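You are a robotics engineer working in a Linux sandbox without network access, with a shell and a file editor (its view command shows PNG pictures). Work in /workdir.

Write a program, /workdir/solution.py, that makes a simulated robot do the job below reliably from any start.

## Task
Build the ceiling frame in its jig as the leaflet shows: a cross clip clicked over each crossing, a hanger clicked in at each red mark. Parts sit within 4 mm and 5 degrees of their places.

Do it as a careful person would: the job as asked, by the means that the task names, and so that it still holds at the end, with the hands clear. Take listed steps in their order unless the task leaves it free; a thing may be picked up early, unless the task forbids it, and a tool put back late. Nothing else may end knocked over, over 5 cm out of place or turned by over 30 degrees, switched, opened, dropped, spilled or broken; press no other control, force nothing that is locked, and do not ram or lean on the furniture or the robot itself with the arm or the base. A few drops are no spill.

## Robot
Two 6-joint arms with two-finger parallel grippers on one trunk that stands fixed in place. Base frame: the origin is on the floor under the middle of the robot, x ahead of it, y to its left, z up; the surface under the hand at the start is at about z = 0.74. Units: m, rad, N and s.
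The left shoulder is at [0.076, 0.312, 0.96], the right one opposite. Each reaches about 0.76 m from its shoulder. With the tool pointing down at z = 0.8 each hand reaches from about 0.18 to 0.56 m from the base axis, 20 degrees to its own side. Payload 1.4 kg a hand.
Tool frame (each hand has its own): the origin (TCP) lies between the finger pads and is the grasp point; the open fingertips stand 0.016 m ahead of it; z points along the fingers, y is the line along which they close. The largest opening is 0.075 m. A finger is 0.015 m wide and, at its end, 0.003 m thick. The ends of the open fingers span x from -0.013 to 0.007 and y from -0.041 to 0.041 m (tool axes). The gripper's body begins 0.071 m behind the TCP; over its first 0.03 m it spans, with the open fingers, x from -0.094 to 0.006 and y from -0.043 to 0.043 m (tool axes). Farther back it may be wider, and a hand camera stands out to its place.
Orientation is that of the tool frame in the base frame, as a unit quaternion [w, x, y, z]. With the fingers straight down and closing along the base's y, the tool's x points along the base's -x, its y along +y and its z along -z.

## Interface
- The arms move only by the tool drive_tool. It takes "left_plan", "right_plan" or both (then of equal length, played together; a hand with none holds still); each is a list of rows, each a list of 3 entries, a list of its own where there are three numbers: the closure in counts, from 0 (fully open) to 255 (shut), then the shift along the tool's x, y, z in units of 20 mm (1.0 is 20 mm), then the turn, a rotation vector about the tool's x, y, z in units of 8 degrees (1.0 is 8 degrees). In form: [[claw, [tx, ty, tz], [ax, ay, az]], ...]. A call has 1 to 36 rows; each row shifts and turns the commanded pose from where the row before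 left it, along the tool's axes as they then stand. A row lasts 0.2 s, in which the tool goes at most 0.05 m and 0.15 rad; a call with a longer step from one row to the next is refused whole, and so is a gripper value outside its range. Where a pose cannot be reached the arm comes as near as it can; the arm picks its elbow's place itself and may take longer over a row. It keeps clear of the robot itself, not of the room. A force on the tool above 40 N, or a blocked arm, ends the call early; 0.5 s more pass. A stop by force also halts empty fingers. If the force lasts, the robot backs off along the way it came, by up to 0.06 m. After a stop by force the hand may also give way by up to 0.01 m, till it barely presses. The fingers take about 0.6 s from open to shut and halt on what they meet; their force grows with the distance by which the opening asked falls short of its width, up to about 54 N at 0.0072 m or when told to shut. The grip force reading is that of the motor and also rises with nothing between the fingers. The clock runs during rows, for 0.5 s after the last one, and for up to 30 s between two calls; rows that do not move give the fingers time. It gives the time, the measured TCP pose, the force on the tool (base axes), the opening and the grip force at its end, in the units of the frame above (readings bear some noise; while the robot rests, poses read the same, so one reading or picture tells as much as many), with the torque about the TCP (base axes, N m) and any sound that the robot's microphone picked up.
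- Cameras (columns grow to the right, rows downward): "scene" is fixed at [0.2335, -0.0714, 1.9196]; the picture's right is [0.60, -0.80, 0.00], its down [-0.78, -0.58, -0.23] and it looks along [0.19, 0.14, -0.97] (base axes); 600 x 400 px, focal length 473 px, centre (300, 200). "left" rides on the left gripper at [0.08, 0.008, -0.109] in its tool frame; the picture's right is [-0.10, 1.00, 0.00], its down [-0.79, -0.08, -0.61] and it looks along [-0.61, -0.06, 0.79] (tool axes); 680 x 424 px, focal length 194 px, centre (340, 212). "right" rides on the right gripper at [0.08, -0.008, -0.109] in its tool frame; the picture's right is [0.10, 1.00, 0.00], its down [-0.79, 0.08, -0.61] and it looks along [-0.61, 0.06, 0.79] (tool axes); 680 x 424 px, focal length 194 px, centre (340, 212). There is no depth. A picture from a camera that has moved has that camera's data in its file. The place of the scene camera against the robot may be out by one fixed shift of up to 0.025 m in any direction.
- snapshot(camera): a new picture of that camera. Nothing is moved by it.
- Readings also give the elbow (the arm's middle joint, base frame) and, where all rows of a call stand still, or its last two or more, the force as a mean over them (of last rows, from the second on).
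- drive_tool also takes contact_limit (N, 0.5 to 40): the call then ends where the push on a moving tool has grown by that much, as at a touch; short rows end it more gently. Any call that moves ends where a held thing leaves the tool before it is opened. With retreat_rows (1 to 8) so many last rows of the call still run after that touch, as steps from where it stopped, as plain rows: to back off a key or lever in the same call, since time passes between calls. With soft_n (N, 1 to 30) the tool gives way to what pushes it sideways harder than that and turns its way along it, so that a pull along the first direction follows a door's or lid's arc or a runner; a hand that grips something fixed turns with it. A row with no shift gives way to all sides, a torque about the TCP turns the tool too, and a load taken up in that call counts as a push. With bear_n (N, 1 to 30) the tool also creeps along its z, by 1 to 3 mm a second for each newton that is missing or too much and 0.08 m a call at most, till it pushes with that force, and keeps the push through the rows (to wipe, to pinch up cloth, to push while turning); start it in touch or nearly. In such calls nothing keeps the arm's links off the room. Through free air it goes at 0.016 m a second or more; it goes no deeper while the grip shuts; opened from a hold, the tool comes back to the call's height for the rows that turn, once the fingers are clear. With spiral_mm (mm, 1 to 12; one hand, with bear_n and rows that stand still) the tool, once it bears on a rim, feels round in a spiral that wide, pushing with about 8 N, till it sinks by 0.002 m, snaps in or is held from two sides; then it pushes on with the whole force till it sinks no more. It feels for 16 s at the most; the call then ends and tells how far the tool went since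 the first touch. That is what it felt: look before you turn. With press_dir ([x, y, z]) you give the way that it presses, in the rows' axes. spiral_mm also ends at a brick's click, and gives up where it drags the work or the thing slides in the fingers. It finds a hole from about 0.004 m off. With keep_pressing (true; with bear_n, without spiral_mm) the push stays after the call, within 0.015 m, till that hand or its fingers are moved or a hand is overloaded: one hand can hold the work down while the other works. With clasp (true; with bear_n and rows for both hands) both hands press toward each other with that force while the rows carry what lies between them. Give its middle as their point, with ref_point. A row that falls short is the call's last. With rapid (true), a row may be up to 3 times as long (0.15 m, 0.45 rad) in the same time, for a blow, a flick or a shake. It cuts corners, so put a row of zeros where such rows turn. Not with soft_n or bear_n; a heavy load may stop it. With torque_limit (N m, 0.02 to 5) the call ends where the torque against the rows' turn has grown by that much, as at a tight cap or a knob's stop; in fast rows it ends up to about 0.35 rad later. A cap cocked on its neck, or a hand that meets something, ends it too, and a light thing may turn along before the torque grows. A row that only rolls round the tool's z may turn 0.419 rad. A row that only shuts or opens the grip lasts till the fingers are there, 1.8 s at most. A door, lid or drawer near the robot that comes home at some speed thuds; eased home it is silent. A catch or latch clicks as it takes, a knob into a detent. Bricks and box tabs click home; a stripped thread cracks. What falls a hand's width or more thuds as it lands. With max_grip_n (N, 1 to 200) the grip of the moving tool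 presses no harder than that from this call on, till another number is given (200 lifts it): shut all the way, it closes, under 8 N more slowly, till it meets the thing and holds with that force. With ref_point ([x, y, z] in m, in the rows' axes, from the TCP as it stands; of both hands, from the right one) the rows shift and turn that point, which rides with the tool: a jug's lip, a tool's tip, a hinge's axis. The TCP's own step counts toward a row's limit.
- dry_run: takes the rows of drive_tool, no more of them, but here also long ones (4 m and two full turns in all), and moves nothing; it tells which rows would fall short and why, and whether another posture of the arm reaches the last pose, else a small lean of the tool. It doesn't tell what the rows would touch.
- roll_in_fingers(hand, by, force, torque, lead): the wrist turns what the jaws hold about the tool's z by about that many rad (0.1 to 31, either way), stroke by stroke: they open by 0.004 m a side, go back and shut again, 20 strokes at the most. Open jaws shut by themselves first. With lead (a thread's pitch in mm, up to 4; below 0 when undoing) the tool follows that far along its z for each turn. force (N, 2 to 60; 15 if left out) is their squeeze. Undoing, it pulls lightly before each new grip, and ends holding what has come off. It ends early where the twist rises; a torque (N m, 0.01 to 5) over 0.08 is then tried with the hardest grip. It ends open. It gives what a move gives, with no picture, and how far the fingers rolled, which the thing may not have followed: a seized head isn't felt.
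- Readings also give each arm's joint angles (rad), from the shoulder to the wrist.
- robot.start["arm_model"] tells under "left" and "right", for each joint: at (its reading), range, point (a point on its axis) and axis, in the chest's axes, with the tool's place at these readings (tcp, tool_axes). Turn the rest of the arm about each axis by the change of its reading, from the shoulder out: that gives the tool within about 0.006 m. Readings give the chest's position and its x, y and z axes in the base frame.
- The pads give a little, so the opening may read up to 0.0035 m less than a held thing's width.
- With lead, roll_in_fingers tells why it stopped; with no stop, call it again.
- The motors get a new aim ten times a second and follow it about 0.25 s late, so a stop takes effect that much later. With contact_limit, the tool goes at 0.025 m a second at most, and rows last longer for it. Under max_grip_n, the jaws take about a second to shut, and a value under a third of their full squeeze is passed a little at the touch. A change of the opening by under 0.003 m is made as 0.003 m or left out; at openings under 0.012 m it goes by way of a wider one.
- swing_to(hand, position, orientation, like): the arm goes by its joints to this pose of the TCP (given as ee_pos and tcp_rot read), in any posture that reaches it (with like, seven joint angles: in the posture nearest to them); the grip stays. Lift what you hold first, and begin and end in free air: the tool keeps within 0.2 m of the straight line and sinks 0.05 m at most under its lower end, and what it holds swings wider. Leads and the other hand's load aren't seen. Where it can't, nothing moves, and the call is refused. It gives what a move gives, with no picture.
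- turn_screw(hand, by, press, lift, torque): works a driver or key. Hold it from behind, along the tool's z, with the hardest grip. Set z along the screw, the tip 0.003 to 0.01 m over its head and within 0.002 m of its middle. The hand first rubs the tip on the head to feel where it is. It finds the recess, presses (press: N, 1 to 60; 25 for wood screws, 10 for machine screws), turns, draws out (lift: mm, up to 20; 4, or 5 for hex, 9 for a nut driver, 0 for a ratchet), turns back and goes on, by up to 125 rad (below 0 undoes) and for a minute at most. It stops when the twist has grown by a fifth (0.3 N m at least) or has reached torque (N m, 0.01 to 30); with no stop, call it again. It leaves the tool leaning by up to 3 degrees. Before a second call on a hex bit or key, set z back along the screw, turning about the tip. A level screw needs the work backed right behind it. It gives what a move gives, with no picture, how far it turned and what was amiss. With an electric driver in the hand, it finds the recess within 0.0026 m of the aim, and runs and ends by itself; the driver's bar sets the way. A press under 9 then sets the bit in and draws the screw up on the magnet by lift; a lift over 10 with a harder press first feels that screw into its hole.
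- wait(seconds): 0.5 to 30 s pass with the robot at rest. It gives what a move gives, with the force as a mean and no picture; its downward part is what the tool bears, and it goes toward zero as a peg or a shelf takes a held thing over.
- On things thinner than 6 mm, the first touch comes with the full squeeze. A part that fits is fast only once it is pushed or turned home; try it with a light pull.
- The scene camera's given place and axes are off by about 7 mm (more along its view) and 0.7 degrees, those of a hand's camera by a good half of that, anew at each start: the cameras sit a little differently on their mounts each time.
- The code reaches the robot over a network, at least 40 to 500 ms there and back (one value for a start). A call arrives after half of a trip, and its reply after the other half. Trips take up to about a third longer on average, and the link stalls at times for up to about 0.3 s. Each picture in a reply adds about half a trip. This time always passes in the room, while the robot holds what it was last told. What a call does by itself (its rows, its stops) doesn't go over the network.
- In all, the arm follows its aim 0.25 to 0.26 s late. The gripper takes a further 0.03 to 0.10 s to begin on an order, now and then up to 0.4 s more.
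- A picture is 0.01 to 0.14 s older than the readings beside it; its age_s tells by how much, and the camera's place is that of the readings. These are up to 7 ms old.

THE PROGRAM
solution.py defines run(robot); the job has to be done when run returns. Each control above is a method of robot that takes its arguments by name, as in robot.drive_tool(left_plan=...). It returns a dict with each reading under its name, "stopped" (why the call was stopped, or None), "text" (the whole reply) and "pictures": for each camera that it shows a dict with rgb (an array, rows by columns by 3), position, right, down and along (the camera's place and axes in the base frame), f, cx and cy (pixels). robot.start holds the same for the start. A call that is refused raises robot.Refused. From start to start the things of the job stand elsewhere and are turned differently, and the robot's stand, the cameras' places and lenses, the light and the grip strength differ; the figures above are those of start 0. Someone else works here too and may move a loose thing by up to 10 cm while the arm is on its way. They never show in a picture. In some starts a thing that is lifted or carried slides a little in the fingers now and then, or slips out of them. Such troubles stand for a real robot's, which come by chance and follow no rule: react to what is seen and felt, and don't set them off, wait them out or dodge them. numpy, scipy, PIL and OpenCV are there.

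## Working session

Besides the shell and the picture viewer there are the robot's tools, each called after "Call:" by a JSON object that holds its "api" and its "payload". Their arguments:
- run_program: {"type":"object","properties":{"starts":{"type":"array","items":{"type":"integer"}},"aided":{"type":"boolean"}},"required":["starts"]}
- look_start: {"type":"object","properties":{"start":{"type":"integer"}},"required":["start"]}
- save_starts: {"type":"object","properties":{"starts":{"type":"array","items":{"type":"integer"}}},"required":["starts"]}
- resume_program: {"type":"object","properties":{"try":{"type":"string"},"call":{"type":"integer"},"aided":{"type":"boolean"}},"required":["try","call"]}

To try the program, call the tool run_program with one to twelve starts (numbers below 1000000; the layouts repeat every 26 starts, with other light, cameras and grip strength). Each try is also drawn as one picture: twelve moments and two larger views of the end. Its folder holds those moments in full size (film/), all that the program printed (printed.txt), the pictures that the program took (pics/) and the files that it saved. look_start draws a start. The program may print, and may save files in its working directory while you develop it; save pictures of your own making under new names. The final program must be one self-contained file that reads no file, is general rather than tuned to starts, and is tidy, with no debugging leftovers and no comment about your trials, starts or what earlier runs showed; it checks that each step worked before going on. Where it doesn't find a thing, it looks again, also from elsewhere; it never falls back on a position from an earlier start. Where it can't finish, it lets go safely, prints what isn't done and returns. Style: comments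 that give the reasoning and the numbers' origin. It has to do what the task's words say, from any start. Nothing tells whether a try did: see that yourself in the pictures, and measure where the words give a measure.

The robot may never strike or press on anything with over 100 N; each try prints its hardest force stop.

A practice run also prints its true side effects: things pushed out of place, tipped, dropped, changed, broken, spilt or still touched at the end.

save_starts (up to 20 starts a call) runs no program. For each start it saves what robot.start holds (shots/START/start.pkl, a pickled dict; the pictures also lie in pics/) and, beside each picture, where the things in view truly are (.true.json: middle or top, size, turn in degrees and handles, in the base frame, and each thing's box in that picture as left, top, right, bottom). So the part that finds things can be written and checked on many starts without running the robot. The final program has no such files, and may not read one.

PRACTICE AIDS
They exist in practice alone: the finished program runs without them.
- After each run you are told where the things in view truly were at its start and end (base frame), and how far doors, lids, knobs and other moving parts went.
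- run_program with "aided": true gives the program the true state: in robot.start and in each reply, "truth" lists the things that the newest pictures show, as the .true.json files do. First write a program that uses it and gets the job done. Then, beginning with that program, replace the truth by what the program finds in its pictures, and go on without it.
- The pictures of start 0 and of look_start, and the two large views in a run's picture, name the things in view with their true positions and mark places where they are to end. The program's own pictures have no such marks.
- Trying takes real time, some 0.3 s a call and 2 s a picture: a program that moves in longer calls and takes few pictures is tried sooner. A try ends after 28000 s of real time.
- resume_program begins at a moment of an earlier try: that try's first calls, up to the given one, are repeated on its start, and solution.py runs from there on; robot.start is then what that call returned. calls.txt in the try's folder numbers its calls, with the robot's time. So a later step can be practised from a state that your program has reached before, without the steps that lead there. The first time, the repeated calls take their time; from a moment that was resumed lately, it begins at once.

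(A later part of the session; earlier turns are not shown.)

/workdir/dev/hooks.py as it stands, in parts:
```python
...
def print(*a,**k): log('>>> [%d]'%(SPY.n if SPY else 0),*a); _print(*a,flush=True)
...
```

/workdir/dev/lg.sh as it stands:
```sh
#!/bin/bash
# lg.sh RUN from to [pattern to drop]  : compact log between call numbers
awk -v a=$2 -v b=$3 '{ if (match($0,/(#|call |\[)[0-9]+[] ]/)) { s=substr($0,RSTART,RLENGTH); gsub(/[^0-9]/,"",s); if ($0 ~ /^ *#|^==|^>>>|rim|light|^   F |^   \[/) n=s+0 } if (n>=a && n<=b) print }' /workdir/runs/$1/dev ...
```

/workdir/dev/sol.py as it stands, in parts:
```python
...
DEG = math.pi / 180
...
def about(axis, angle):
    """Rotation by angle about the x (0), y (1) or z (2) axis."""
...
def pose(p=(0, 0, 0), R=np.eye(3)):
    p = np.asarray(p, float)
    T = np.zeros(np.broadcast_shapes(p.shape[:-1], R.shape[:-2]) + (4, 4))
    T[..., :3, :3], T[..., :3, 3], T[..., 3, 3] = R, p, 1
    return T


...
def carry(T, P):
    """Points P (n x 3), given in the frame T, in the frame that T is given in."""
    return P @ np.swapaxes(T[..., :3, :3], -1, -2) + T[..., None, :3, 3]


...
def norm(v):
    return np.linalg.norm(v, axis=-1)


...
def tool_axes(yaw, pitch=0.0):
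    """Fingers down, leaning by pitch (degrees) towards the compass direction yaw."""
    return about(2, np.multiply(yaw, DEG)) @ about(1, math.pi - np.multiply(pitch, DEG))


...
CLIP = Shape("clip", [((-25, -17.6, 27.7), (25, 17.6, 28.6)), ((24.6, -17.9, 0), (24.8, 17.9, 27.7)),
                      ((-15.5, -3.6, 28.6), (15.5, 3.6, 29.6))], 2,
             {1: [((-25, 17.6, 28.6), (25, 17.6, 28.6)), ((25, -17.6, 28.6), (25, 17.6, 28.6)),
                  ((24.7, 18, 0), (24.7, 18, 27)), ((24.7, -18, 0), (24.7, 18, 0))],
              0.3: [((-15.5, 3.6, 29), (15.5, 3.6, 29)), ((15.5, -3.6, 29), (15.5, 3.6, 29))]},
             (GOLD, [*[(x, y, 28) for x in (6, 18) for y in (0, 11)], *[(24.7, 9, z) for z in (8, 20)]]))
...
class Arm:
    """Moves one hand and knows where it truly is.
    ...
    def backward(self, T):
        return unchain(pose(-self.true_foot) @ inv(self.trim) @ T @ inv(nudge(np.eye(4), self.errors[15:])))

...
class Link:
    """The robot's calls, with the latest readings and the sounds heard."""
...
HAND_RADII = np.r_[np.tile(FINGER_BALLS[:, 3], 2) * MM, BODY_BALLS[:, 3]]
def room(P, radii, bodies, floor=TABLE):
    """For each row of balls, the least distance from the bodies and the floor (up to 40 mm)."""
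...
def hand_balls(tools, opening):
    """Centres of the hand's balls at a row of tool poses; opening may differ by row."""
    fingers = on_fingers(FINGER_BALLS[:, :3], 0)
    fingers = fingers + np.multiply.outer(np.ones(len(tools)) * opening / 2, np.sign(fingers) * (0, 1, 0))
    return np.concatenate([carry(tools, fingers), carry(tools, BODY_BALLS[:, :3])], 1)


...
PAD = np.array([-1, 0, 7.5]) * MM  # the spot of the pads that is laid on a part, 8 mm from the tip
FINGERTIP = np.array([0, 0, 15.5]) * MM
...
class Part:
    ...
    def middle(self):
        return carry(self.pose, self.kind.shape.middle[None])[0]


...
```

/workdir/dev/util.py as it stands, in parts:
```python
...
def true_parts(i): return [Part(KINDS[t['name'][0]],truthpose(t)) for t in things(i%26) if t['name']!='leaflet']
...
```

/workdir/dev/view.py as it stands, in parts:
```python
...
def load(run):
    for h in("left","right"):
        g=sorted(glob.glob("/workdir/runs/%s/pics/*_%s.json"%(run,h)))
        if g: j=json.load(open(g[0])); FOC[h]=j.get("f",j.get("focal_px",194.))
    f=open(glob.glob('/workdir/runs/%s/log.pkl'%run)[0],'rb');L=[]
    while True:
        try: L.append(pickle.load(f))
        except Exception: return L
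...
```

```bash
cd /workdir/dev; export OMP_NUM_THREADS=1 OPENBLAS_NUM_THREADS=1; cat > t_reach2.py <<'E'
from util import *
class R: start=pickle.load(open('/workdir/shots/0/start.pkl','rb'))
a=Arm(Link(R),'left')
rs=np.arange(.4,.85,.002)
for name,z,pt,op in(('pad z21',.761,PAD,.06),('pad z27',.7665,PAD,.044),('tip z29',.769,FINGERTIP,0),('tip z1',.7415,FINGERTIP,0)):
  for roll in(0,45,70,90,115,180):
    s=''
    for pitch in(20,30,40,45,50,55,60,65,70,75):
        T=pose(np.c_[.06+rs,.3+0*rs,z+0*rs],tool_axes(0,pitch)@about(2,roll*DEG))@pose(-pt); q=a.backward(T)
        ok=(np.abs(q[:,3:5])<1.42).all(1)&(np.abs(q[:,5])<1.95)
        cl=room(hand_balls(T[:1],op),HAND_RADII,[])[0]
        s+=' %d:%s'%(pitch,'%d/%d'%tuple(1000*rs[ok&(q[:,2]>e)].max() for e in(.8,.55)) if cl>0 and (ok&(q[:,2]>.8)).any() else '-')
    print(name,roll,s)
for i in range(26):
    print(i,sorted([(round(min(norm(p.middle[:2]-(.06,y)) for y in(.3,-.3))*1000),p.kind.shape.name[0]) for p in true_parts(i)])[-3:],end='; ')
E
python t_reach2.py
```

```text
pad z21 0  20:558/572 30:600/614 40:642/656 45:660/674 50:678/692 55:694/706 60:- 65:- 70:- 75:-
pad z21 45  20:568/582 30:610/624 40:- 45:- 50:- 55:- 60:- 65:- 70:- 75:-
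pad z21 70  20:582/596 30:- 40:- 45:- 50:- 55:- 60:- 65:- 70:- 75:-
pad z21 90  20:596/610 30:- 40:- 45:- 50:- 55:- 60:- 65:- 70:- 75:-
pad z21 115  20:614/628 30:- 40:- 45:- 50:- 55:- 60:- 65:- 70:- 75:-
pad z21 180  20:- 30:- 40:- 45:- 50:- 55:- 60:- 65:- 70:- 75:-
pad z27 0  20:556/570 30:600/614 40:640/654 45:660/674 50:678/692 55:694/708 60:708/722 65:- 70:- 75:-
pad z27 45  20:568/582 30:610/624 40:650/664 45:668/682 50:684/698 55:700/714 60:712/726 65:722/736 70:- 75:-
pad z27 70  20:582/596 30:624/638 40:662/676 45:678/692 50:694/708 55:706/720 60:718/732 65:726/740 70:732/746 75:-
pad z27 90  20:596/610 30:636/650 40:672/686 45:688/702 50:702/716 55:714/728 60:724/738 65:730/744 70:734/748 75:-
pad z27 115  20:614/628 30:654/668 40:646/646 45:616/616 50:582/582 55:- 60:- 65:- 70:- 75:-
pad z27 180  20:- 30:- 40:- 45:- 50:- 55:- 60:- 65:- 70:- 75:-
tip z29 0  20:558/572 30:602/616 40:644/658 45:664/678 50:682/696 55:700/714 60:714/728 65:- 70:- 75:-
tip z29 45  20:568/582 30:614/628 40:654/668 45:674/686 50:690/704 55:706/720 60:718/732 65:730/744 70:- 75:-
tip z29 70  20:584/598 30:626/640 40:666/680 45:684/698 50:700/714 55:714/728 60:726/740 65:734/748 70:740/754 75:744/758
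tip z29 90  20:598/612 30:640/654 40:678/692 45:694/708 50:708/722 55:720/734 60:730/744 65:738/752 70:742/758 75:-
tip z29 115  20:616/630 30:658/672 40:664/664 45:634/634 50:598/598 55:558/558 60:514/514 65:- 70:- 75:-
tip z29 180  20:- 30:- 40:- 45:- 50:- 55:- 60:- 65:- 70:- 75:-
tip z1 0  20:560/574 30:604/618 40:646/660 45:- 50:- 55:- 60:- 65:- 70:- 75:-
tip z1 45  20:572/586 30:614/628 40:- 45:- 50:- 55:- 60:- 65:- 70:- 75:-
tip z1 70  20:586/600 30:628/642 40:- 45:- 50:- 55:- 60:- 65:- 70:- 75:-
tip z1 90  20:600/614 30:642/656 40:- 45:- 50:- 55:- 60:- 65:- 70:- 75:-
tip z1 115  20:618/632 30:- 40:- 45:- 50:- 55:- 60:- 65:- 70:- 75:-
tip z1 180  20:- 30:- 40:- 45:- 50:- 55:- 60:- 65:- 70:- 75:-
0 [(645, 'c'), (663, 'h'), (708, 'c')]; 1 [(634, 'c'), (654, 'c'), (661, 'c')]; 2 [(625, 'c'), (655, 'c'), (660, 'c')]; 3 [(532, 'h'), (534, 'c'), (550, 'c')]; 4 [(585, 'c'), (587, 'c'), (619, 'c')]; 5 [(638, 'c'), (648, 'c'), (649, 'c')]; 6 [(620, 'c'), (633, 's'), (674, 'c')]; 7 [(555, 'c'), (578, 'c'), (605, 'c')]; 8 [(629, 'c'), (643, 'c'), (646, 'c')]; 9 [(550, 'c'), (567, 'c'), (579, 'c')]; 10 [(649, 'c'), (656, 'c'), (751, 'c')]; 11 [(627, 'c'), (639, 'c'), (678, 'c')]; 12 [(570, 'c'), (575, 'c'), (604, 'c')]; 13 [(576, 'c'), (588, 'c'), (624, 'h')]; 14 [(563, 'c'), (610, 'c'), (622, 'c')]; 15 [(500, 'h'), (533, 'c'), (543, 'c')]; 16 [(627, 'c'), (644, 'c'), (651, 'c')]; 17 [(596, 'c'), (613, 'c'), (623, 'c')]; 18 [(563, 'c'), (566, 'c'), (582, 'c')]; 19 [(579, 'c'), (582, 'c'), (609, 'c')]; 20 [(616, 'h'), (621, 'c'), (644, 'c')]; 21 [(643, 'c'), (650, 'c'), (658, 'c')]; 22 [(533, 'c'), (537, 'c'), (541, 'c')]; 23 [(568, 'c'), (578, 'c'), (595, 'c')]; 24 [(539, 'c'), (554, 'c'), (564, 'c')]; 25 [(576, 'c'), (584, 'c'), (600, 'c')]; 
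```

```bash
cd /workdir; dev/lg.sh 018_start31 233 312 | grep -v "rim\|  F \|light\|seen \[" | cut -c1-140 | head -90
```

```text
 #234 part long  sc 0.84 seen 0.67 odd 0.5 [-0.6 -0.5 0.1] [-0.1 -0. 0.]
 inspect [0.9 0.3]
== call 234 t 420 : stepped, seated 5/15
picking clip right [0.601, -0.155, 0.755] lean 30 [0. 0. 21.] 52
 #237 part clip sc 0.08 seen 0.58 odd 0.8 [-1.7 0. -0.3] [-0. 0.1 2.1]
>>> [237] Trouble: a clip is not where it was
== call 245 t 436 : found again, seated 5/15
picking clip left [0.65, 0.269, 0.755] lean 23 [0. 0. 27.] 36
 #249 part clip sc 0.85 seen 0.71 odd 0.8 [-0.1 -2.2 -0.4] [-0.1 -0.1 -0.1]
 #249 part clip sc 0.75 seen 0.78 odd 6.6 [1.8 5.7 -0.2] [-0.5 0.2 -11.2]
 #251 part clip sc 0.87 seen 0.70 odd 0.8 [0.3 -0.2 -0.4] [-0.1 -0.1 -0.2]
 #255 fit clip sc 0.84 seen 0.63 odd 1.1 [1.9 -0.4 0.9] [0.3 -0.1 -0.6]
 #255 fit clip sc 0.85 seen 0.64 odd 0.3 [1.9 -0.5 0.9] [0.3 -0.1 -0.8]
picked 0.0351 [1.9 0.1 -2. 0.4 -0.1 0.6]
== call 255 t 464 : stepped, seated 5/15
to stopover [-28. 266. 0.] up 1.0 lean 22
 #257 fit clip sc 0.71 seen 0.63 odd 0.4 [0.6 0.7 -0.3] [1.2 -0.9 0.2]
 #257 fit clip sc 0.71 seen 0.63 odd 0.2 [0.6 0.8 -0.4] [1.3 -0.9 0.3]
 #263 part clip sc 0.75 seen 0.71 odd 3.0 [-5.9 0.5 -0.3] [0.4 -0.6 0.2]
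== call 263 t 476 : stepped, seated 5/15
picking clip left [0.42, 0.278, 0.755] lean 0 [0. 0. 21.] 52
 #266 part clip sc 0.82 seen 0.61 odd 1.8 [-1.3 2.4 1.2] [-0.2 -0.1 0.1]
 #268 part clip sc 0.81 seen 0.65 odd 1.7 [0.3 -0.1 0.8] [-0.1 -0.4 -0.2]
 #272 fit clip sc 0.84 seen 0.65 odd 1.0 [0.9 -0.3 -0.6] [-0.2 -1.2 -0.]
 #272 fit clip sc 0.85 seen 0.65 odd 0.6 [1. -0.3 -0.7] [-0.2 -1.4 0.1]
picked 0.0512 [0.2 -2.1 -0.5 -0.9 -0.7 0.]
== call 272 t 489 : stepped, seated 5/15
to seat [-60. 0. 20.] up 1.0 lean 1
 #274 fit clip sc 0.83 seen 0.65 odd 0.7 [-0.1 0.1 -0.2] [0.1 -0.2 0.8]
 #274 fit clip sc 0.83 seen 0.65 odd 0.6 [-0. 0.1 -0.2] [0.1 -0.2 1.]
 #274 part long  sc 0.75 seen 0.45 odd 1.0 [-0.3 0.8 0.6] [0.1 1. -0.1]
 #274 part short  sc 0.84 seen 0.41 odd 1.2 [0.9 0.5 -0.2] [-0.6 0.4 -0.1]
 aim [-0. -1.6 3.8 0.3 -0.4 0.8] worst 2.0 4.1 seat [-1.1 1.4]
 #276 fit clip sc 0.83 seen 0.65 odd 0.4 [-0.1 -0.3 -0.3] [0. 0.2 0.1]
 #276 fit clip sc 0.83 seen 0.65 odd 0.2 [-0.2 -0.4 -0.4] [-0.1 0.3 -0.1]
 #276 part long  sc 0.75 seen 0.45 odd 0.2 [0.1 0.1 -0.1] [0.1 -0.3 0.]
 #276 part short  sc 0.81 seen 0.40 odd 0.3 [0.2 0.2 -0.] [0.1 0.1 0.]
 aim [-0.4 -0.5 0.6 -0.3 0.3 0.3] worst 0.9 0.8 seat [-0.9 1.5]
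== call 276 t 496 : aimed, seated 5/15
 #280 fit clip sc 0.78 seen 0.55 odd 1.1 [0.3 0.5 0.3] [0.4 -0.1 -0.9]
 #280 fit clip sc 0.80 seen 0.54 odd 0.8 [0.2 0.5 0.2] [0.7 0.2 -1.2]
 F 10 [281] [1.3 -1.8 0.7] [-0.2 -0.3 -0.3] F [-0.1 -0.3 10.5] M [-0.04 -0.04 -0.05] 0.051
 F 15 [282] [0.5 -1.9 -0.4] [-0.2 0. -0.3] F [-0.8 -0.6 14.5] M [0.04 -0.04 -0.01] 0.051
 [283] heard: snap
 F 20 [283] [0.4 -2.3 -2.2] [-0.3 -0. -0.3] F [-0.6 -1.5 19.7] M [-0.07 -0.15 0.02] 0.051
== call 286 t 515 : stepped, seated 6/15
picking clip left [0.645, 0.148, 0.755] lean 30 [0. 0. 26.] 36
 #289 part clip sc 0.79 seen 0.71 odd 1.2 [-0.5 0.8 0.3] [-0.3 0. -0.4]
 #289 part clip sc 0.43 seen 0.63 odd 2.7 [4.4 -1.1 0.8] [0.1 0.1 1.2]
>>> [289] Trouble: a clip is not where it was
== call 297 t 531 : found again, seated 6/15
picking clip left [0.644, 0.149, 0.755] lean 30 [0. 0. 26.] 36
 #300 part clip sc 0.79 seen 0.70 odd 1.5 [0. 0.1 0.7] [-0.4 0. 0.1]
 #300 part clip sc 0.68 seen 0.60 odd 1.2 [-0.4 0.6 -0.7] [-0.1 0.1 -1.2]
 #302 part clip sc 0.80 seen 0.70 odd 1.8 [-0.2 0.1 0.9] [-0.4 0.1 -0.]
 opening 0.0601 0.036000000000000004 False
>>> [305] Trouble: the fingers did not close on a clip
picking clip left [0.675, 0.067, 0.755] lean 45 [0. 0. 27.] 36
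 #309 part clip sc 0.60 seen 0.70 odd 0.9 [-2.5 0.1 0.6] [-0.1 -0. 1.]
 #309 part clip sc 0.68 seen 0.78 odd 3.8 [-1.9 -2.6 0.1] [-0.6 0.9 -0.6]
 #309 part clip sc 0.18 seen 0.74 odd 2.9 [5.2 1.9 0.] [-0.1 0.2 0.3]
>>> [309] Trouble: a clip is not where it was
```

```bash
cd /workdir/dev; export OMP_NUM_THREADS=1; python - <<'E'
from view import *
for n in(58,234,245,297,389,411,498,532):
    import os
    f=sorted(glob.glob('/workdir/runs/018_start31/ck*.pkl'),key=lambda f:abs(int(f.split('ck')[-1][:-4])-n))[0]; st=pickle.load(open(f,'rb'))
    print(st['n'],st['jig'][:2,3],[(np.round(carry(p['pose'],CLIP.middle[None])[0][:2]*1000).astype(int).tolist(),round(math.atan2(p['pose'][1,0],p['pose'][0,0])/DEG),round(p['pose'][2,2])) for p in st['parts'] if p['kind']=='c' and p['seat'] is None])
E
python view.py 018_start31 237 249 289 300 302 309
```

```text
59 [0.44 0.01] [([601, -155], 112, 1), ([667, 57], 160, 1), ([643, 142], 152, 1), ([647, -48], -168, 1), ([677, -143], 80, 1), ([650, 269], 159, 1)]
234 [0.44 0.01] [([601, -155], 112, 1), ([667, 57], 160, 1), ([643, 142], 152, 1), ([647, -48], -168, 1), ([677, -143], 80, 1), ([650, 269], 159, 1)]
245 [0.44 0.01] [([667, 57], 160, 1), ([643, 142], 152, 1), ([647, -48], -168, 1), ([677, -143], 80, 1), ([650, 269], 159, 1), ([704, -22], 48, 1)]
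297 [0.44 0.01] [([644, 149], 140, 1), ([647, -48], -168, 1), ([677, -143], 80, 1), ([704, -22], 48, 1), ([675, 66], 139, 1)]
389 [0.44 0.01] [([642, 147], 139, 1), ([704, -22], 48, 1), ([672, 67], 139, 1), ([614, 117], 92, -1), ([611, 117], 93, 1)]
411 [0.44 0.01] [([650, 146], 138, 1), ([704, -22], 48, 1), ([613, 117], 93, -1), ([610, 116], 92, 1), ([688, 61], 140, 1)]
498 [0.44 0.01] [([646, 146], 139, 1), ([704, -19], 49, 1), ([622, 114], 111, 1), ([689, 61], 140, 1)]
532 [0.44 0.01] [([704, -19], 49, 1), ([686, 61], 140, 1), ([648, 161], 146, 0)]
```

View /workdir/v/a.png

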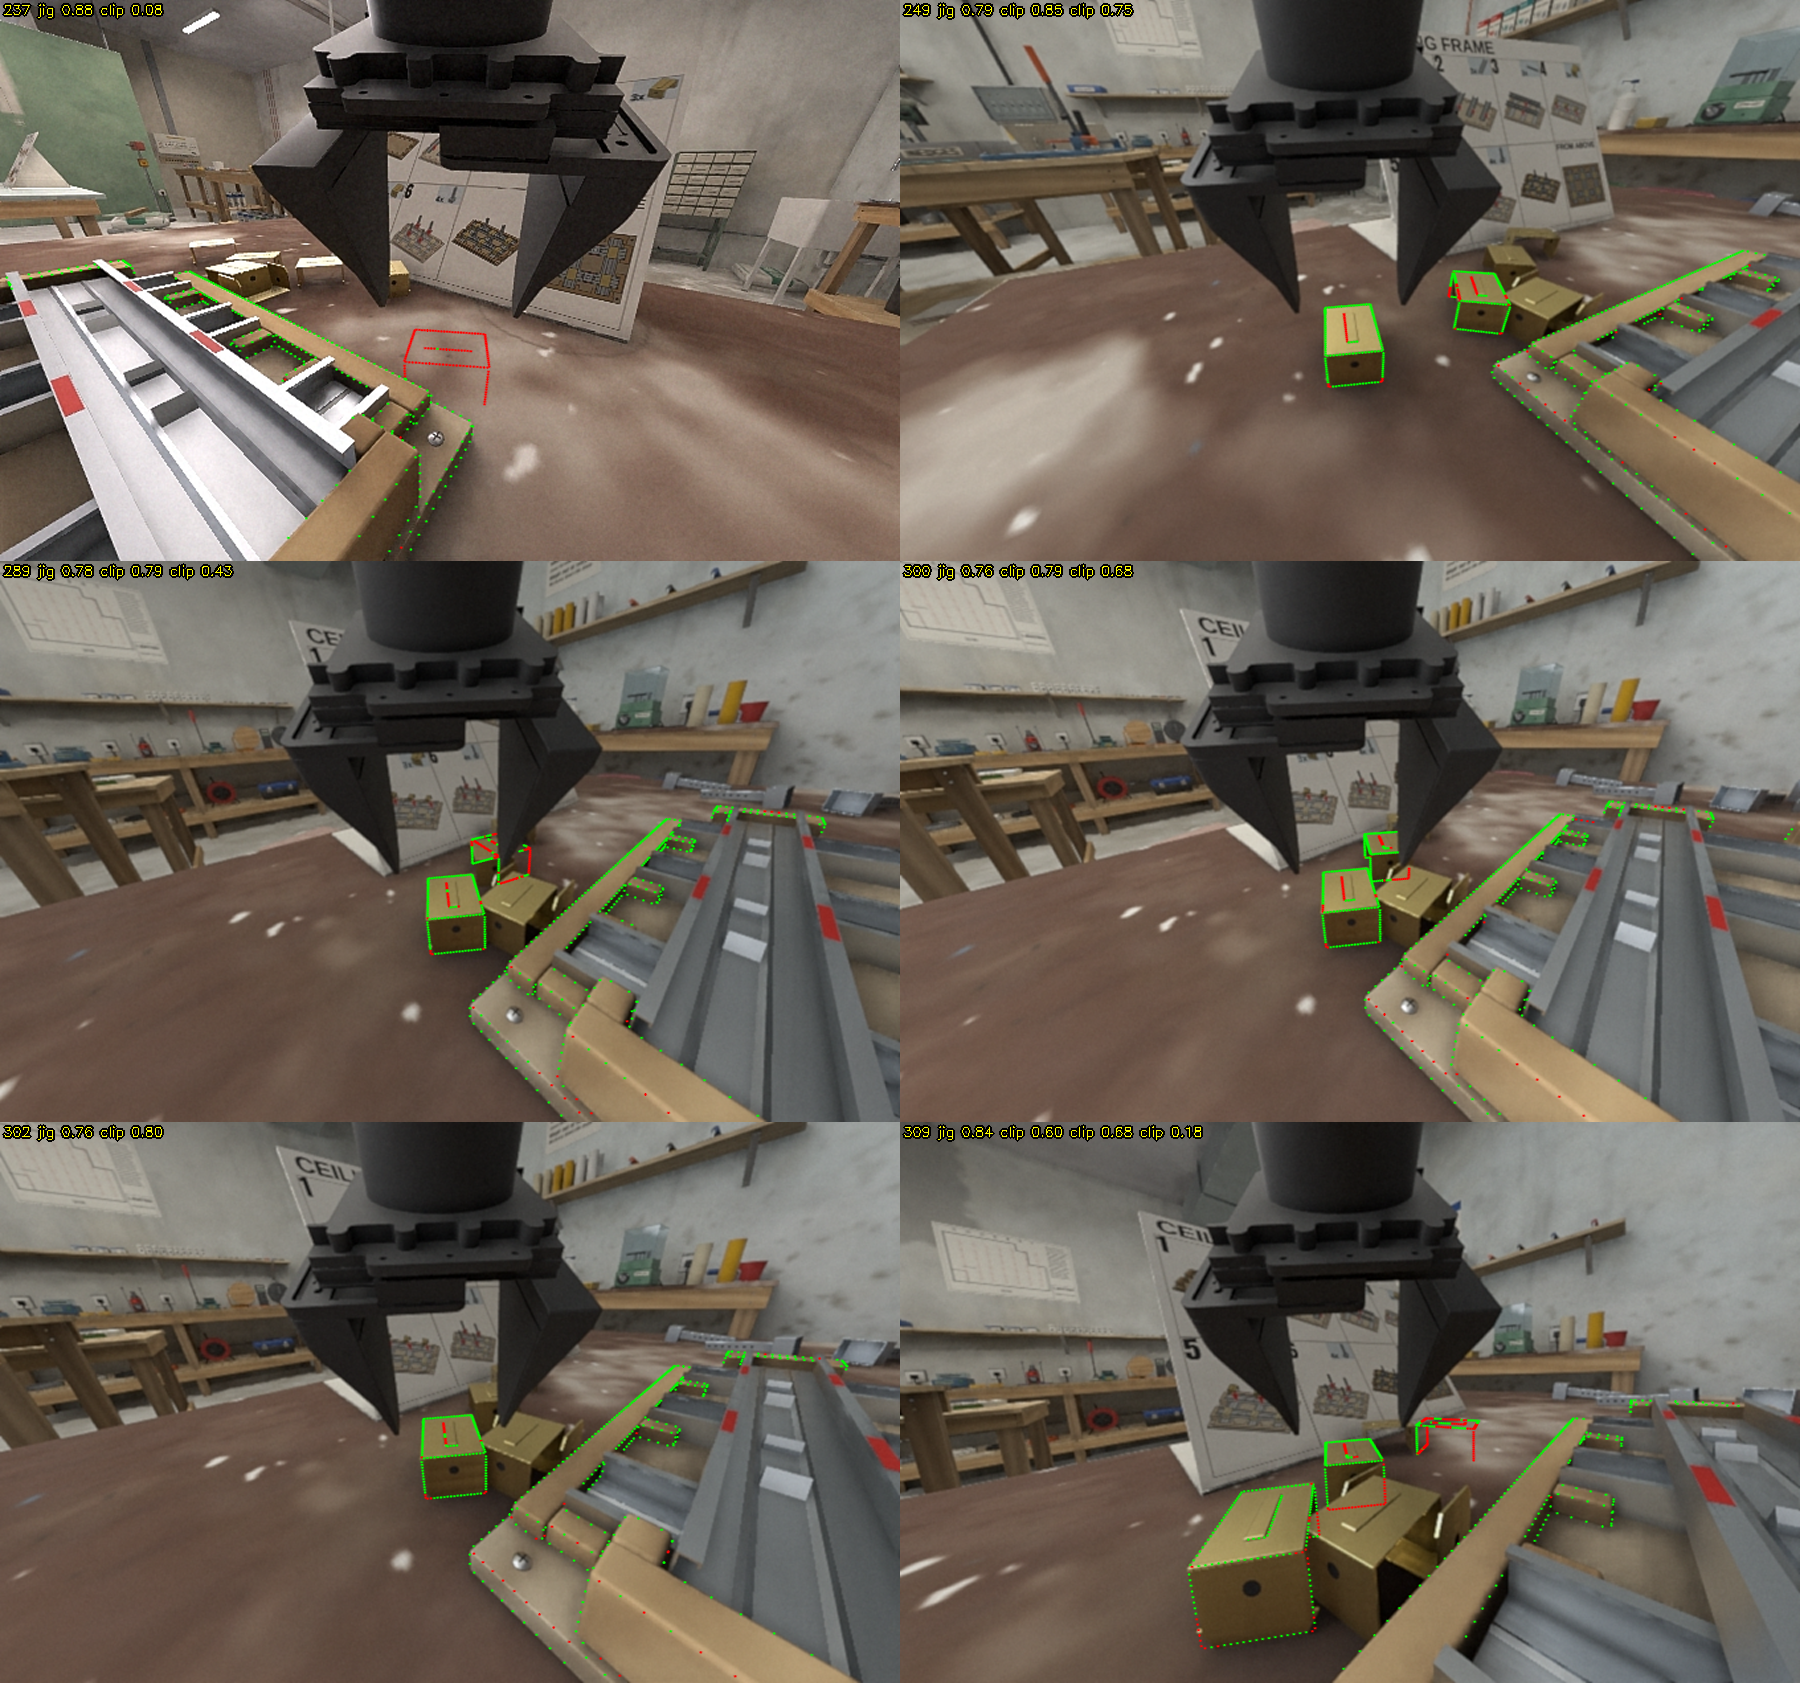

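```bash
cd /workdir; grep -E "^(picking|picked|to |rake|>>>|== call)" runs/018_start31/dev.txt | sed -e 's/real .*MB)//' -e 's/  */ /g' | cut -c1-130 | head -44; ls runs/018_start31/film | head -20
```

```text
== call 50 t 72 : surveyed, seated 0/15
== call 50 t 72 : stepped, seated 0/15
picking short channel left [0.484, 0.333, 0.749] lean 0 [-40. 0. 12.] 47
picked 0.0468 [-0.1 -0.1 -1.7 0.3 0.6 -0.1]
== call 59 t 107 : stepped, seated 0/15
to seat [ 0. 0. 12.] up 1.0 lean 1
== call 63 t 115 : aimed, seated 0/15
== call 70 t 125 : stepped, seated 1/15
picking short channel left [0.543, 0.494, 0.749] lean 7 [-60. 0. 12.] 47
picked 0.0473 [-1. 0. 7.4 -0.4 -4.1 1. ]
== call 79 t 137 : stepped, seated 1/15
to seat [ -0. 125. 12.] up 1.0 lean 12
>>> [80] Trouble: stopped in row 1 (left hand): the held thing left the tool; the commanded pose is now the measured one
== call 89 t 153 : found again, seated 1/15
picking short channel left [0.446, 0.255, 0.749] lean 8 [60. 0. 12.] 47
picked 0.0465 [ 1.1 0. -0.6 -0.1 -0.7 0.2]
== call 98 t 172 : stepped, seated 1/15
to seat [ -0. 125. 12.] up 1.0 lean 7
>>> [99] Trouble: stopped in row 5 (left hand): the held thing left the tool; the commanded pose is now the measured one
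== call 108 t 190 : found again, seated 1/15
picking short channel left [0.536, 0.49, 0.749] lean 7 [-60. 0. 12.] 47
picked 0.0468 [-2.1 0. -1.7 0.3 0.8 0. ]
== call 117 t 208 : stepped, seated 1/15
to seat [ -0. 125. 12.] up 1.0 lean 7
== call 121 t 215 : aimed, seated 1/15
== call 128 t 225 : stepped, seated 2/15
picking short channel left [0.429, 0.256, 0.749] lean 15 [60. 0. 12.] 47
>>> [131] Trouble: a short channel is not where it was
== call 139 t 244 : found again, seated 2/15
picking short channel left [0.469, 0.347, 0.749] lean 23 [ 0. 0. 12.] 47
picked 0.0468 [ 1.5 0.1 -1.5 -0.2 -0.2 0.2]
== call 148 t 270 : stepped, seated 2/15
to seat [ -0. -125. 12.] up 1.0 lean 22
== call 153 t 280 : aimed, seated 2/15
== call 161 t 294 : aimed, seated 2/15
== call 170 t 310 : aimed, seated 2/15
== call 182 t 334 : aimed, seated 2/15
== call 192 t 352 : stepped, seated 3/15
picking long channel right [0.47, -0.336, 0.749] lean 0 [ 0. 0. 12.] 47
picked 0.0465 [-1.3 0.1 -1.5 -0.2 0.2 0.1]
== call 203 t 372 : stepped, seated 3/15
to seat [-60. 0. 30.] up 1.0 lean 0
== call 207 t 380 : aimed, seated 3/15
== call 214 t 390 : stepped, seated 4/15
00_0s.png
01_36s.png
02_113s.png
03_171s.png
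04_261s.png
05_366s.png
06_575s.png
07_816s.png
08_1009s.png
09_1184s.png
10_1488s.png
11_1670s.png
```

View /workdir/runs/018_start31/film.png

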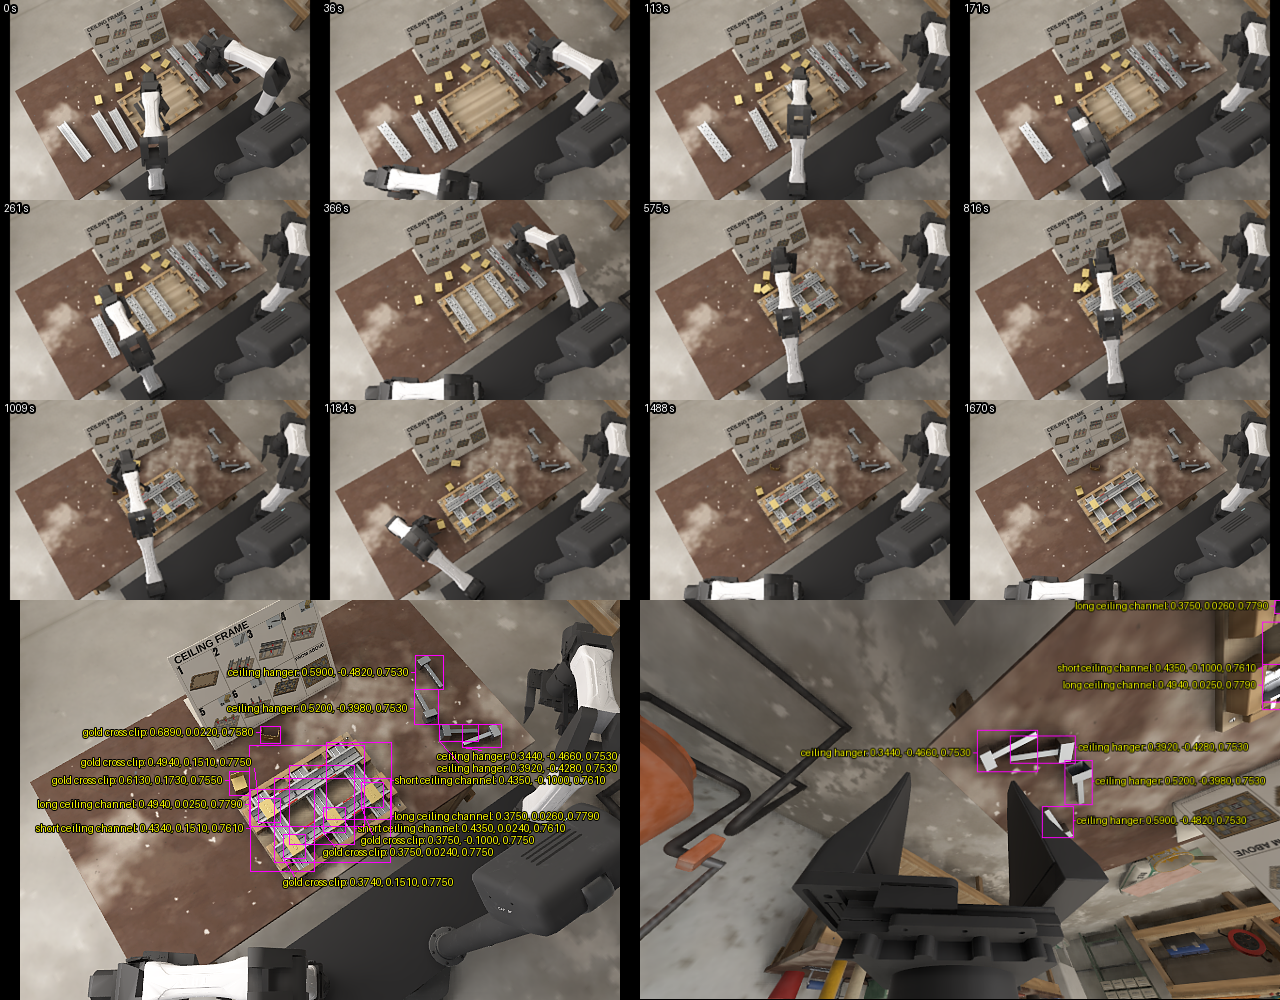

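```bash
cd /workdir; dev/lg.sh 018_start31 192 234 | cut -c1-140 | head -70; cd dev; python view.py 018_start31 203 205 214 223 225 234
```

```text
 #192 part short  sc 0.86 seen 0.68 odd 0.8 [-0. -0.9 0.3] [-0.1 -0.1 -0.1]
 inspect [1.1 0.6]
== call 192 t 352 : stepped, seated 3/15
picking long  right [0.47, -0.336, 0.749] lean 0 [0. 0. 12.] 47
 #196 part long  sc 0.82 seen 0.57 odd 1.1 [0.9 3.8 -0.3] [0. 0.2 0.1]
 #196 part long  sc 0.81 seen 0.34 odd 1.9 [0.7 2.7 -0.6] [0.3 -0.3 0.]
 #196 part hanger sc 0.82 seen 0.30 odd 3.1 [1.9 2.9 -2.2] [-0. 0. 0.]
 #196 part hanger sc 0.78 seen 0.44 odd 3.8 [2.3 2.8 -2.7] [0.1 -0.4 0.2]
 #199 part long  sc 0.78 seen 0.46 odd 1.0 [-0.2 0.6 -0.7] [0.1 0.1 -0.1]
 #203 fit long  sc 0.76 seen 0.41 odd 0.6 [1. -0. -0.1] [0.2 0. -0.1]
 #203 fit long  sc 0.76 seen 0.41 odd 0.2 [1. -0. -0.1] [0.2 -0. -0.1]
picked 0.0465 [-1.3 0.1 -1.5 -0.2 0.2 0.1]
== call 203 t 372 : stepped, seated 3/15
to seat [-60. 0. 30.] up 1.0 lean 0
 #205 fit long  sc 0.75 seen 0.41 odd 0.3 [-0.2 -0.1 -0.6] [0.8 0. -0.1]
 #205 fit long  sc 0.73 seen 0.42 odd 0.3 [-0.1 1.5 -1.2] [0.4 0.1 -0.]
 aim [-0.8 -0. -2.6 1.2 0.7 -0.1] worst 1.1 6.5 seat [0. 0.]
 #207 fit long  sc 0.72 seen 0.41 odd 0.5 [0.1 0.3 0.4] [-0.5 -0.1 0.]
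 #207 fit long  sc 0.74 seen 0.42 odd 0.2 [0. 1.2 -0.3] [-0.7 0. 0.1]
 #207 fit long  sc 0.72 seen 0.41 odd 0.3 [0. -1. 0.7] [0.2 -0.1 -0.]
 aim [-0.2 -0.1 -0.5 -0.6 -0.2 0.2] worst 1.0 2.3 seat [0. 0.]
== call 207 t 380 : aimed, seated 3/15
 rim 10 [208] [-0.1 0.3 1.6] [-0.1 0.2 -0.1] F [-1.1 -1.4 1.3] M [0.32 -0.03 0.07] 0.0465
 light [209] [-0.4 1. -0.1] [-0.1 0.1 -0.1] F [-1.6 -2.6 4.] M [0.43 0.08 0.08] 0.0468
 #210 fit long  sc 0.73 seen 0.41 odd 0.1 [0. 0. -0.] [0.2 -0. -0.]
 #210 fit long  sc 0.76 seen 0.41 odd 0.1 [0. 1.1 -0.8] [0.1 -0. 0.]
 #210 fit long  sc 0.74 seen 0.42 odd 0.1 [0. -0.1 0.1] [-0. 0. 0.]
 seen [-0.6 1.9 -0.7 -0.2 0.1 -0.1] 2.0 1.5
 #214 part long  sc 0.77 seen 0.50 odd 1.0 [-0.6 0.4 0.3] [-0.1 0.2 -0.]
 inspect [0.9 0.6]
== call 214 t 390 : stepped, seated 4/15
picking long  right [0.507, -0.237, 0.749] lean 23 [-40. 0. 12.] 47
 #217 part long  sc 0.87 seen 0.66 odd 2.7 [0.2 7.5 -1.6] [0.1 0. 2.5]
 #219 part long  sc 0.87 seen 0.66 odd 1.9 [0. -0.1 -1.4] [0.1 0. 0.]
 #223 fit long  sc 0.82 seen 0.66 odd 0.5 [1. -0. 0.2] [0.2 -0.1 -0.]
 #223 fit long  sc 0.82 seen 0.66 odd 0.1 [1. -0. 0.2] [0.2 -0.1 -0.]
picked 0.0468 [-4.2 0.1 -2.5 -0.2 0.8 0.]
== call 223 t 402 : stepped, seated 4/15
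to seat [60. 0. 30.] up 1.0 lean 22
 #225 fit long  sc 0.82 seen 0.66 odd 0.2 [-0.2 0. 0.] [0.1 0.2 0.]
 #225 fit long  sc 0.82 seen 0.66 odd 0.2 [-0.2 0. 0.] [0.1 0.3 0.]
 aim [-1.6 -3.7 0.3 -1. 0.7 -0.] worst 4.1 3.5 seat [0. 0.]
 #227 fit long  sc 0.82 seen 0.65 odd 0.0 [0. 0. -0.] [-0. -0. 0.]
 #227 fit long  sc 0.82 seen 0.66 odd 0.0 [0. 0. -0.] [-0. -0. 0.]
 aim [0.2 -0.8 -1.5 -0. -0.3 -0.] worst 0.9 1.7 seat [0. 0.]
== call 227 t 410 : aimed, seated 4/15
 rim 10 [228] [-0.1 -0.3 0.6] [-0.3 0.1 0.2] F [0.5 -0.7 0.9] M [0.26 -0.06 0.05] 0.0468
 light [229] [-0. -0.4 -0.7] [-0.2 -0.1 0.1] F [2.4 0.7 4.] M [-0.3 0.09 0.1] 0.0468
 #230 fit long  sc 0.82 seen 0.66 odd 0.1 [-0. -0.1 0.1] [0. -0. 0.]
 #230 fit long  sc 0.82 seen 0.66 odd 0.0 [-0. -0.1 0.1] [-0. -0. 0.]
 seen [-0.4 -0.5 -0. 0. -0. 0.2] 1.0 0.1
 #234 part long  sc 0.84 seen 0.67 odd 0.5 [-0.6 -0.5 0.1] [-0.1 -0. 0.]
 inspect [0.9 0.3]
== call 234 t 420 : stepped, seated 5/15
picking clip right [0.601, -0.155, 0.755] lean 30 [0. 0. 21.] 52
```

View /workdir/v/a.png

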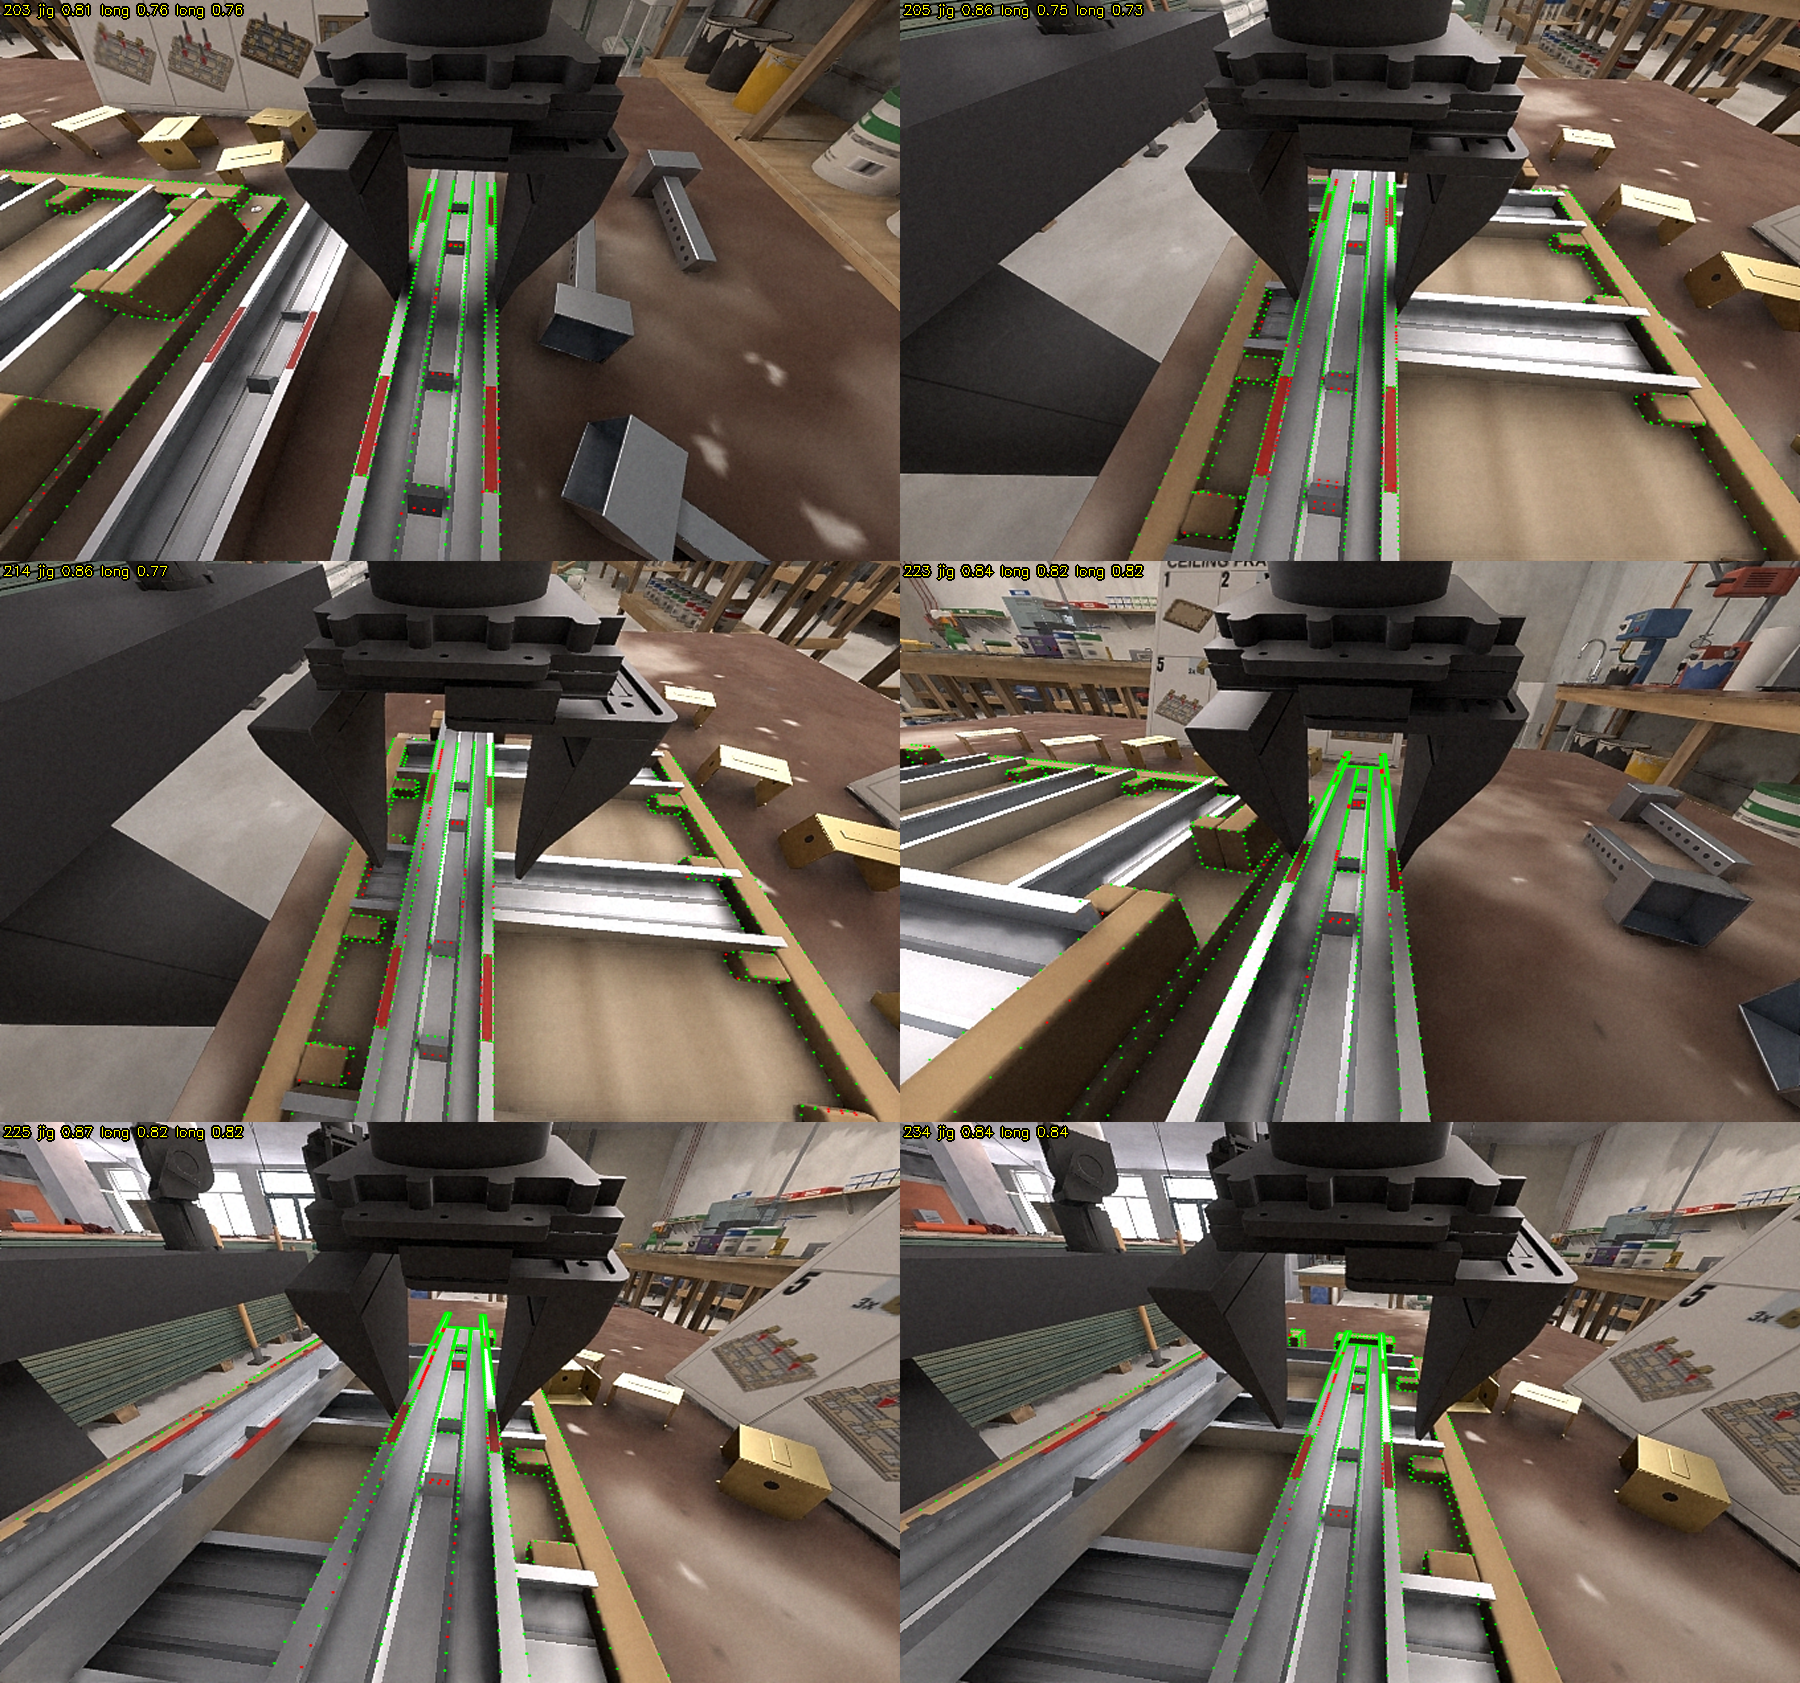

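```bash
cd /workdir/dev; cat ck.py; cat t_calls.py
```

```text
from view import *
import sol
_K={'s':SHORTS,'l':LONGS,'c':CLIPS,'h':HANGERS}
def job_at(run,n=None):
    fs=sorted(glob.glob('/workdir/runs/%s/ck*.pkl'%run),key=lambda f:int(f.split('ck')[-1][:-4]))
    if n is not None: fs=[f for f in fs if int(f.split('ck')[-1][:-4])<=n]
    st=pickle.load(open(fs[-1],'rb')); L=load(run)
    class R: start=[r for r in L if r[0]=='call' and r[2]!='snapshot' and r[1]<=(n or st['n'])][-1][4]
    job=Job(R); job.jig,job.leaflet,job.grasp,job.grip=st['jig'],st['leaflet'],st['grasp'],st['grip']; job.arm=job.arms[st['arm']]
    for d in st['parts']:
        p=Part(_K[d['kind']],d['pose']); p.__dict__.update(d,kind=p.kind); job.parts.append(p)
    job.held=None if st['held'] is None else job.parts[st['held']]
    for a,d in zip(job.arms,st['arms']): a.__dict__.update(d)
    return job,L
import sys,pickle,numpy as np
np.set_printoptions(precision=3,suppress=True,linewidth=200)
from sol import *
run,h,a,b=sys.argv[1],sys.argv[2],int(sys.argv[3]),int(sys.argv[4])
f=open(f'/workdir/runs/{run}/log.pkl','rb')
while True:
    try: r=pickle.load(f)
    except EOFError: break
    if r[0]=='call' and a<=r[1]<=b and r[2]!='snapshot':
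        o=r[4]; kw=r[3]; plan=kw.get(h+'_plan')
        d=np.array([x[1] for x in plan]).sum(0)*20 if plan else None
        print(r[1],'t %.1f'%o['t'],'rows',plan and len(plan),'sum',np.round(d,1) if plan else '', 'p',np.array(o[h+'_ee_pos']),'q',np.array(o[h+'_joint angles']),'F',np.array(o[h+'_force']),'M',np.array(o[h+'_torque']),(o['stopped'] or '')[:70])
```

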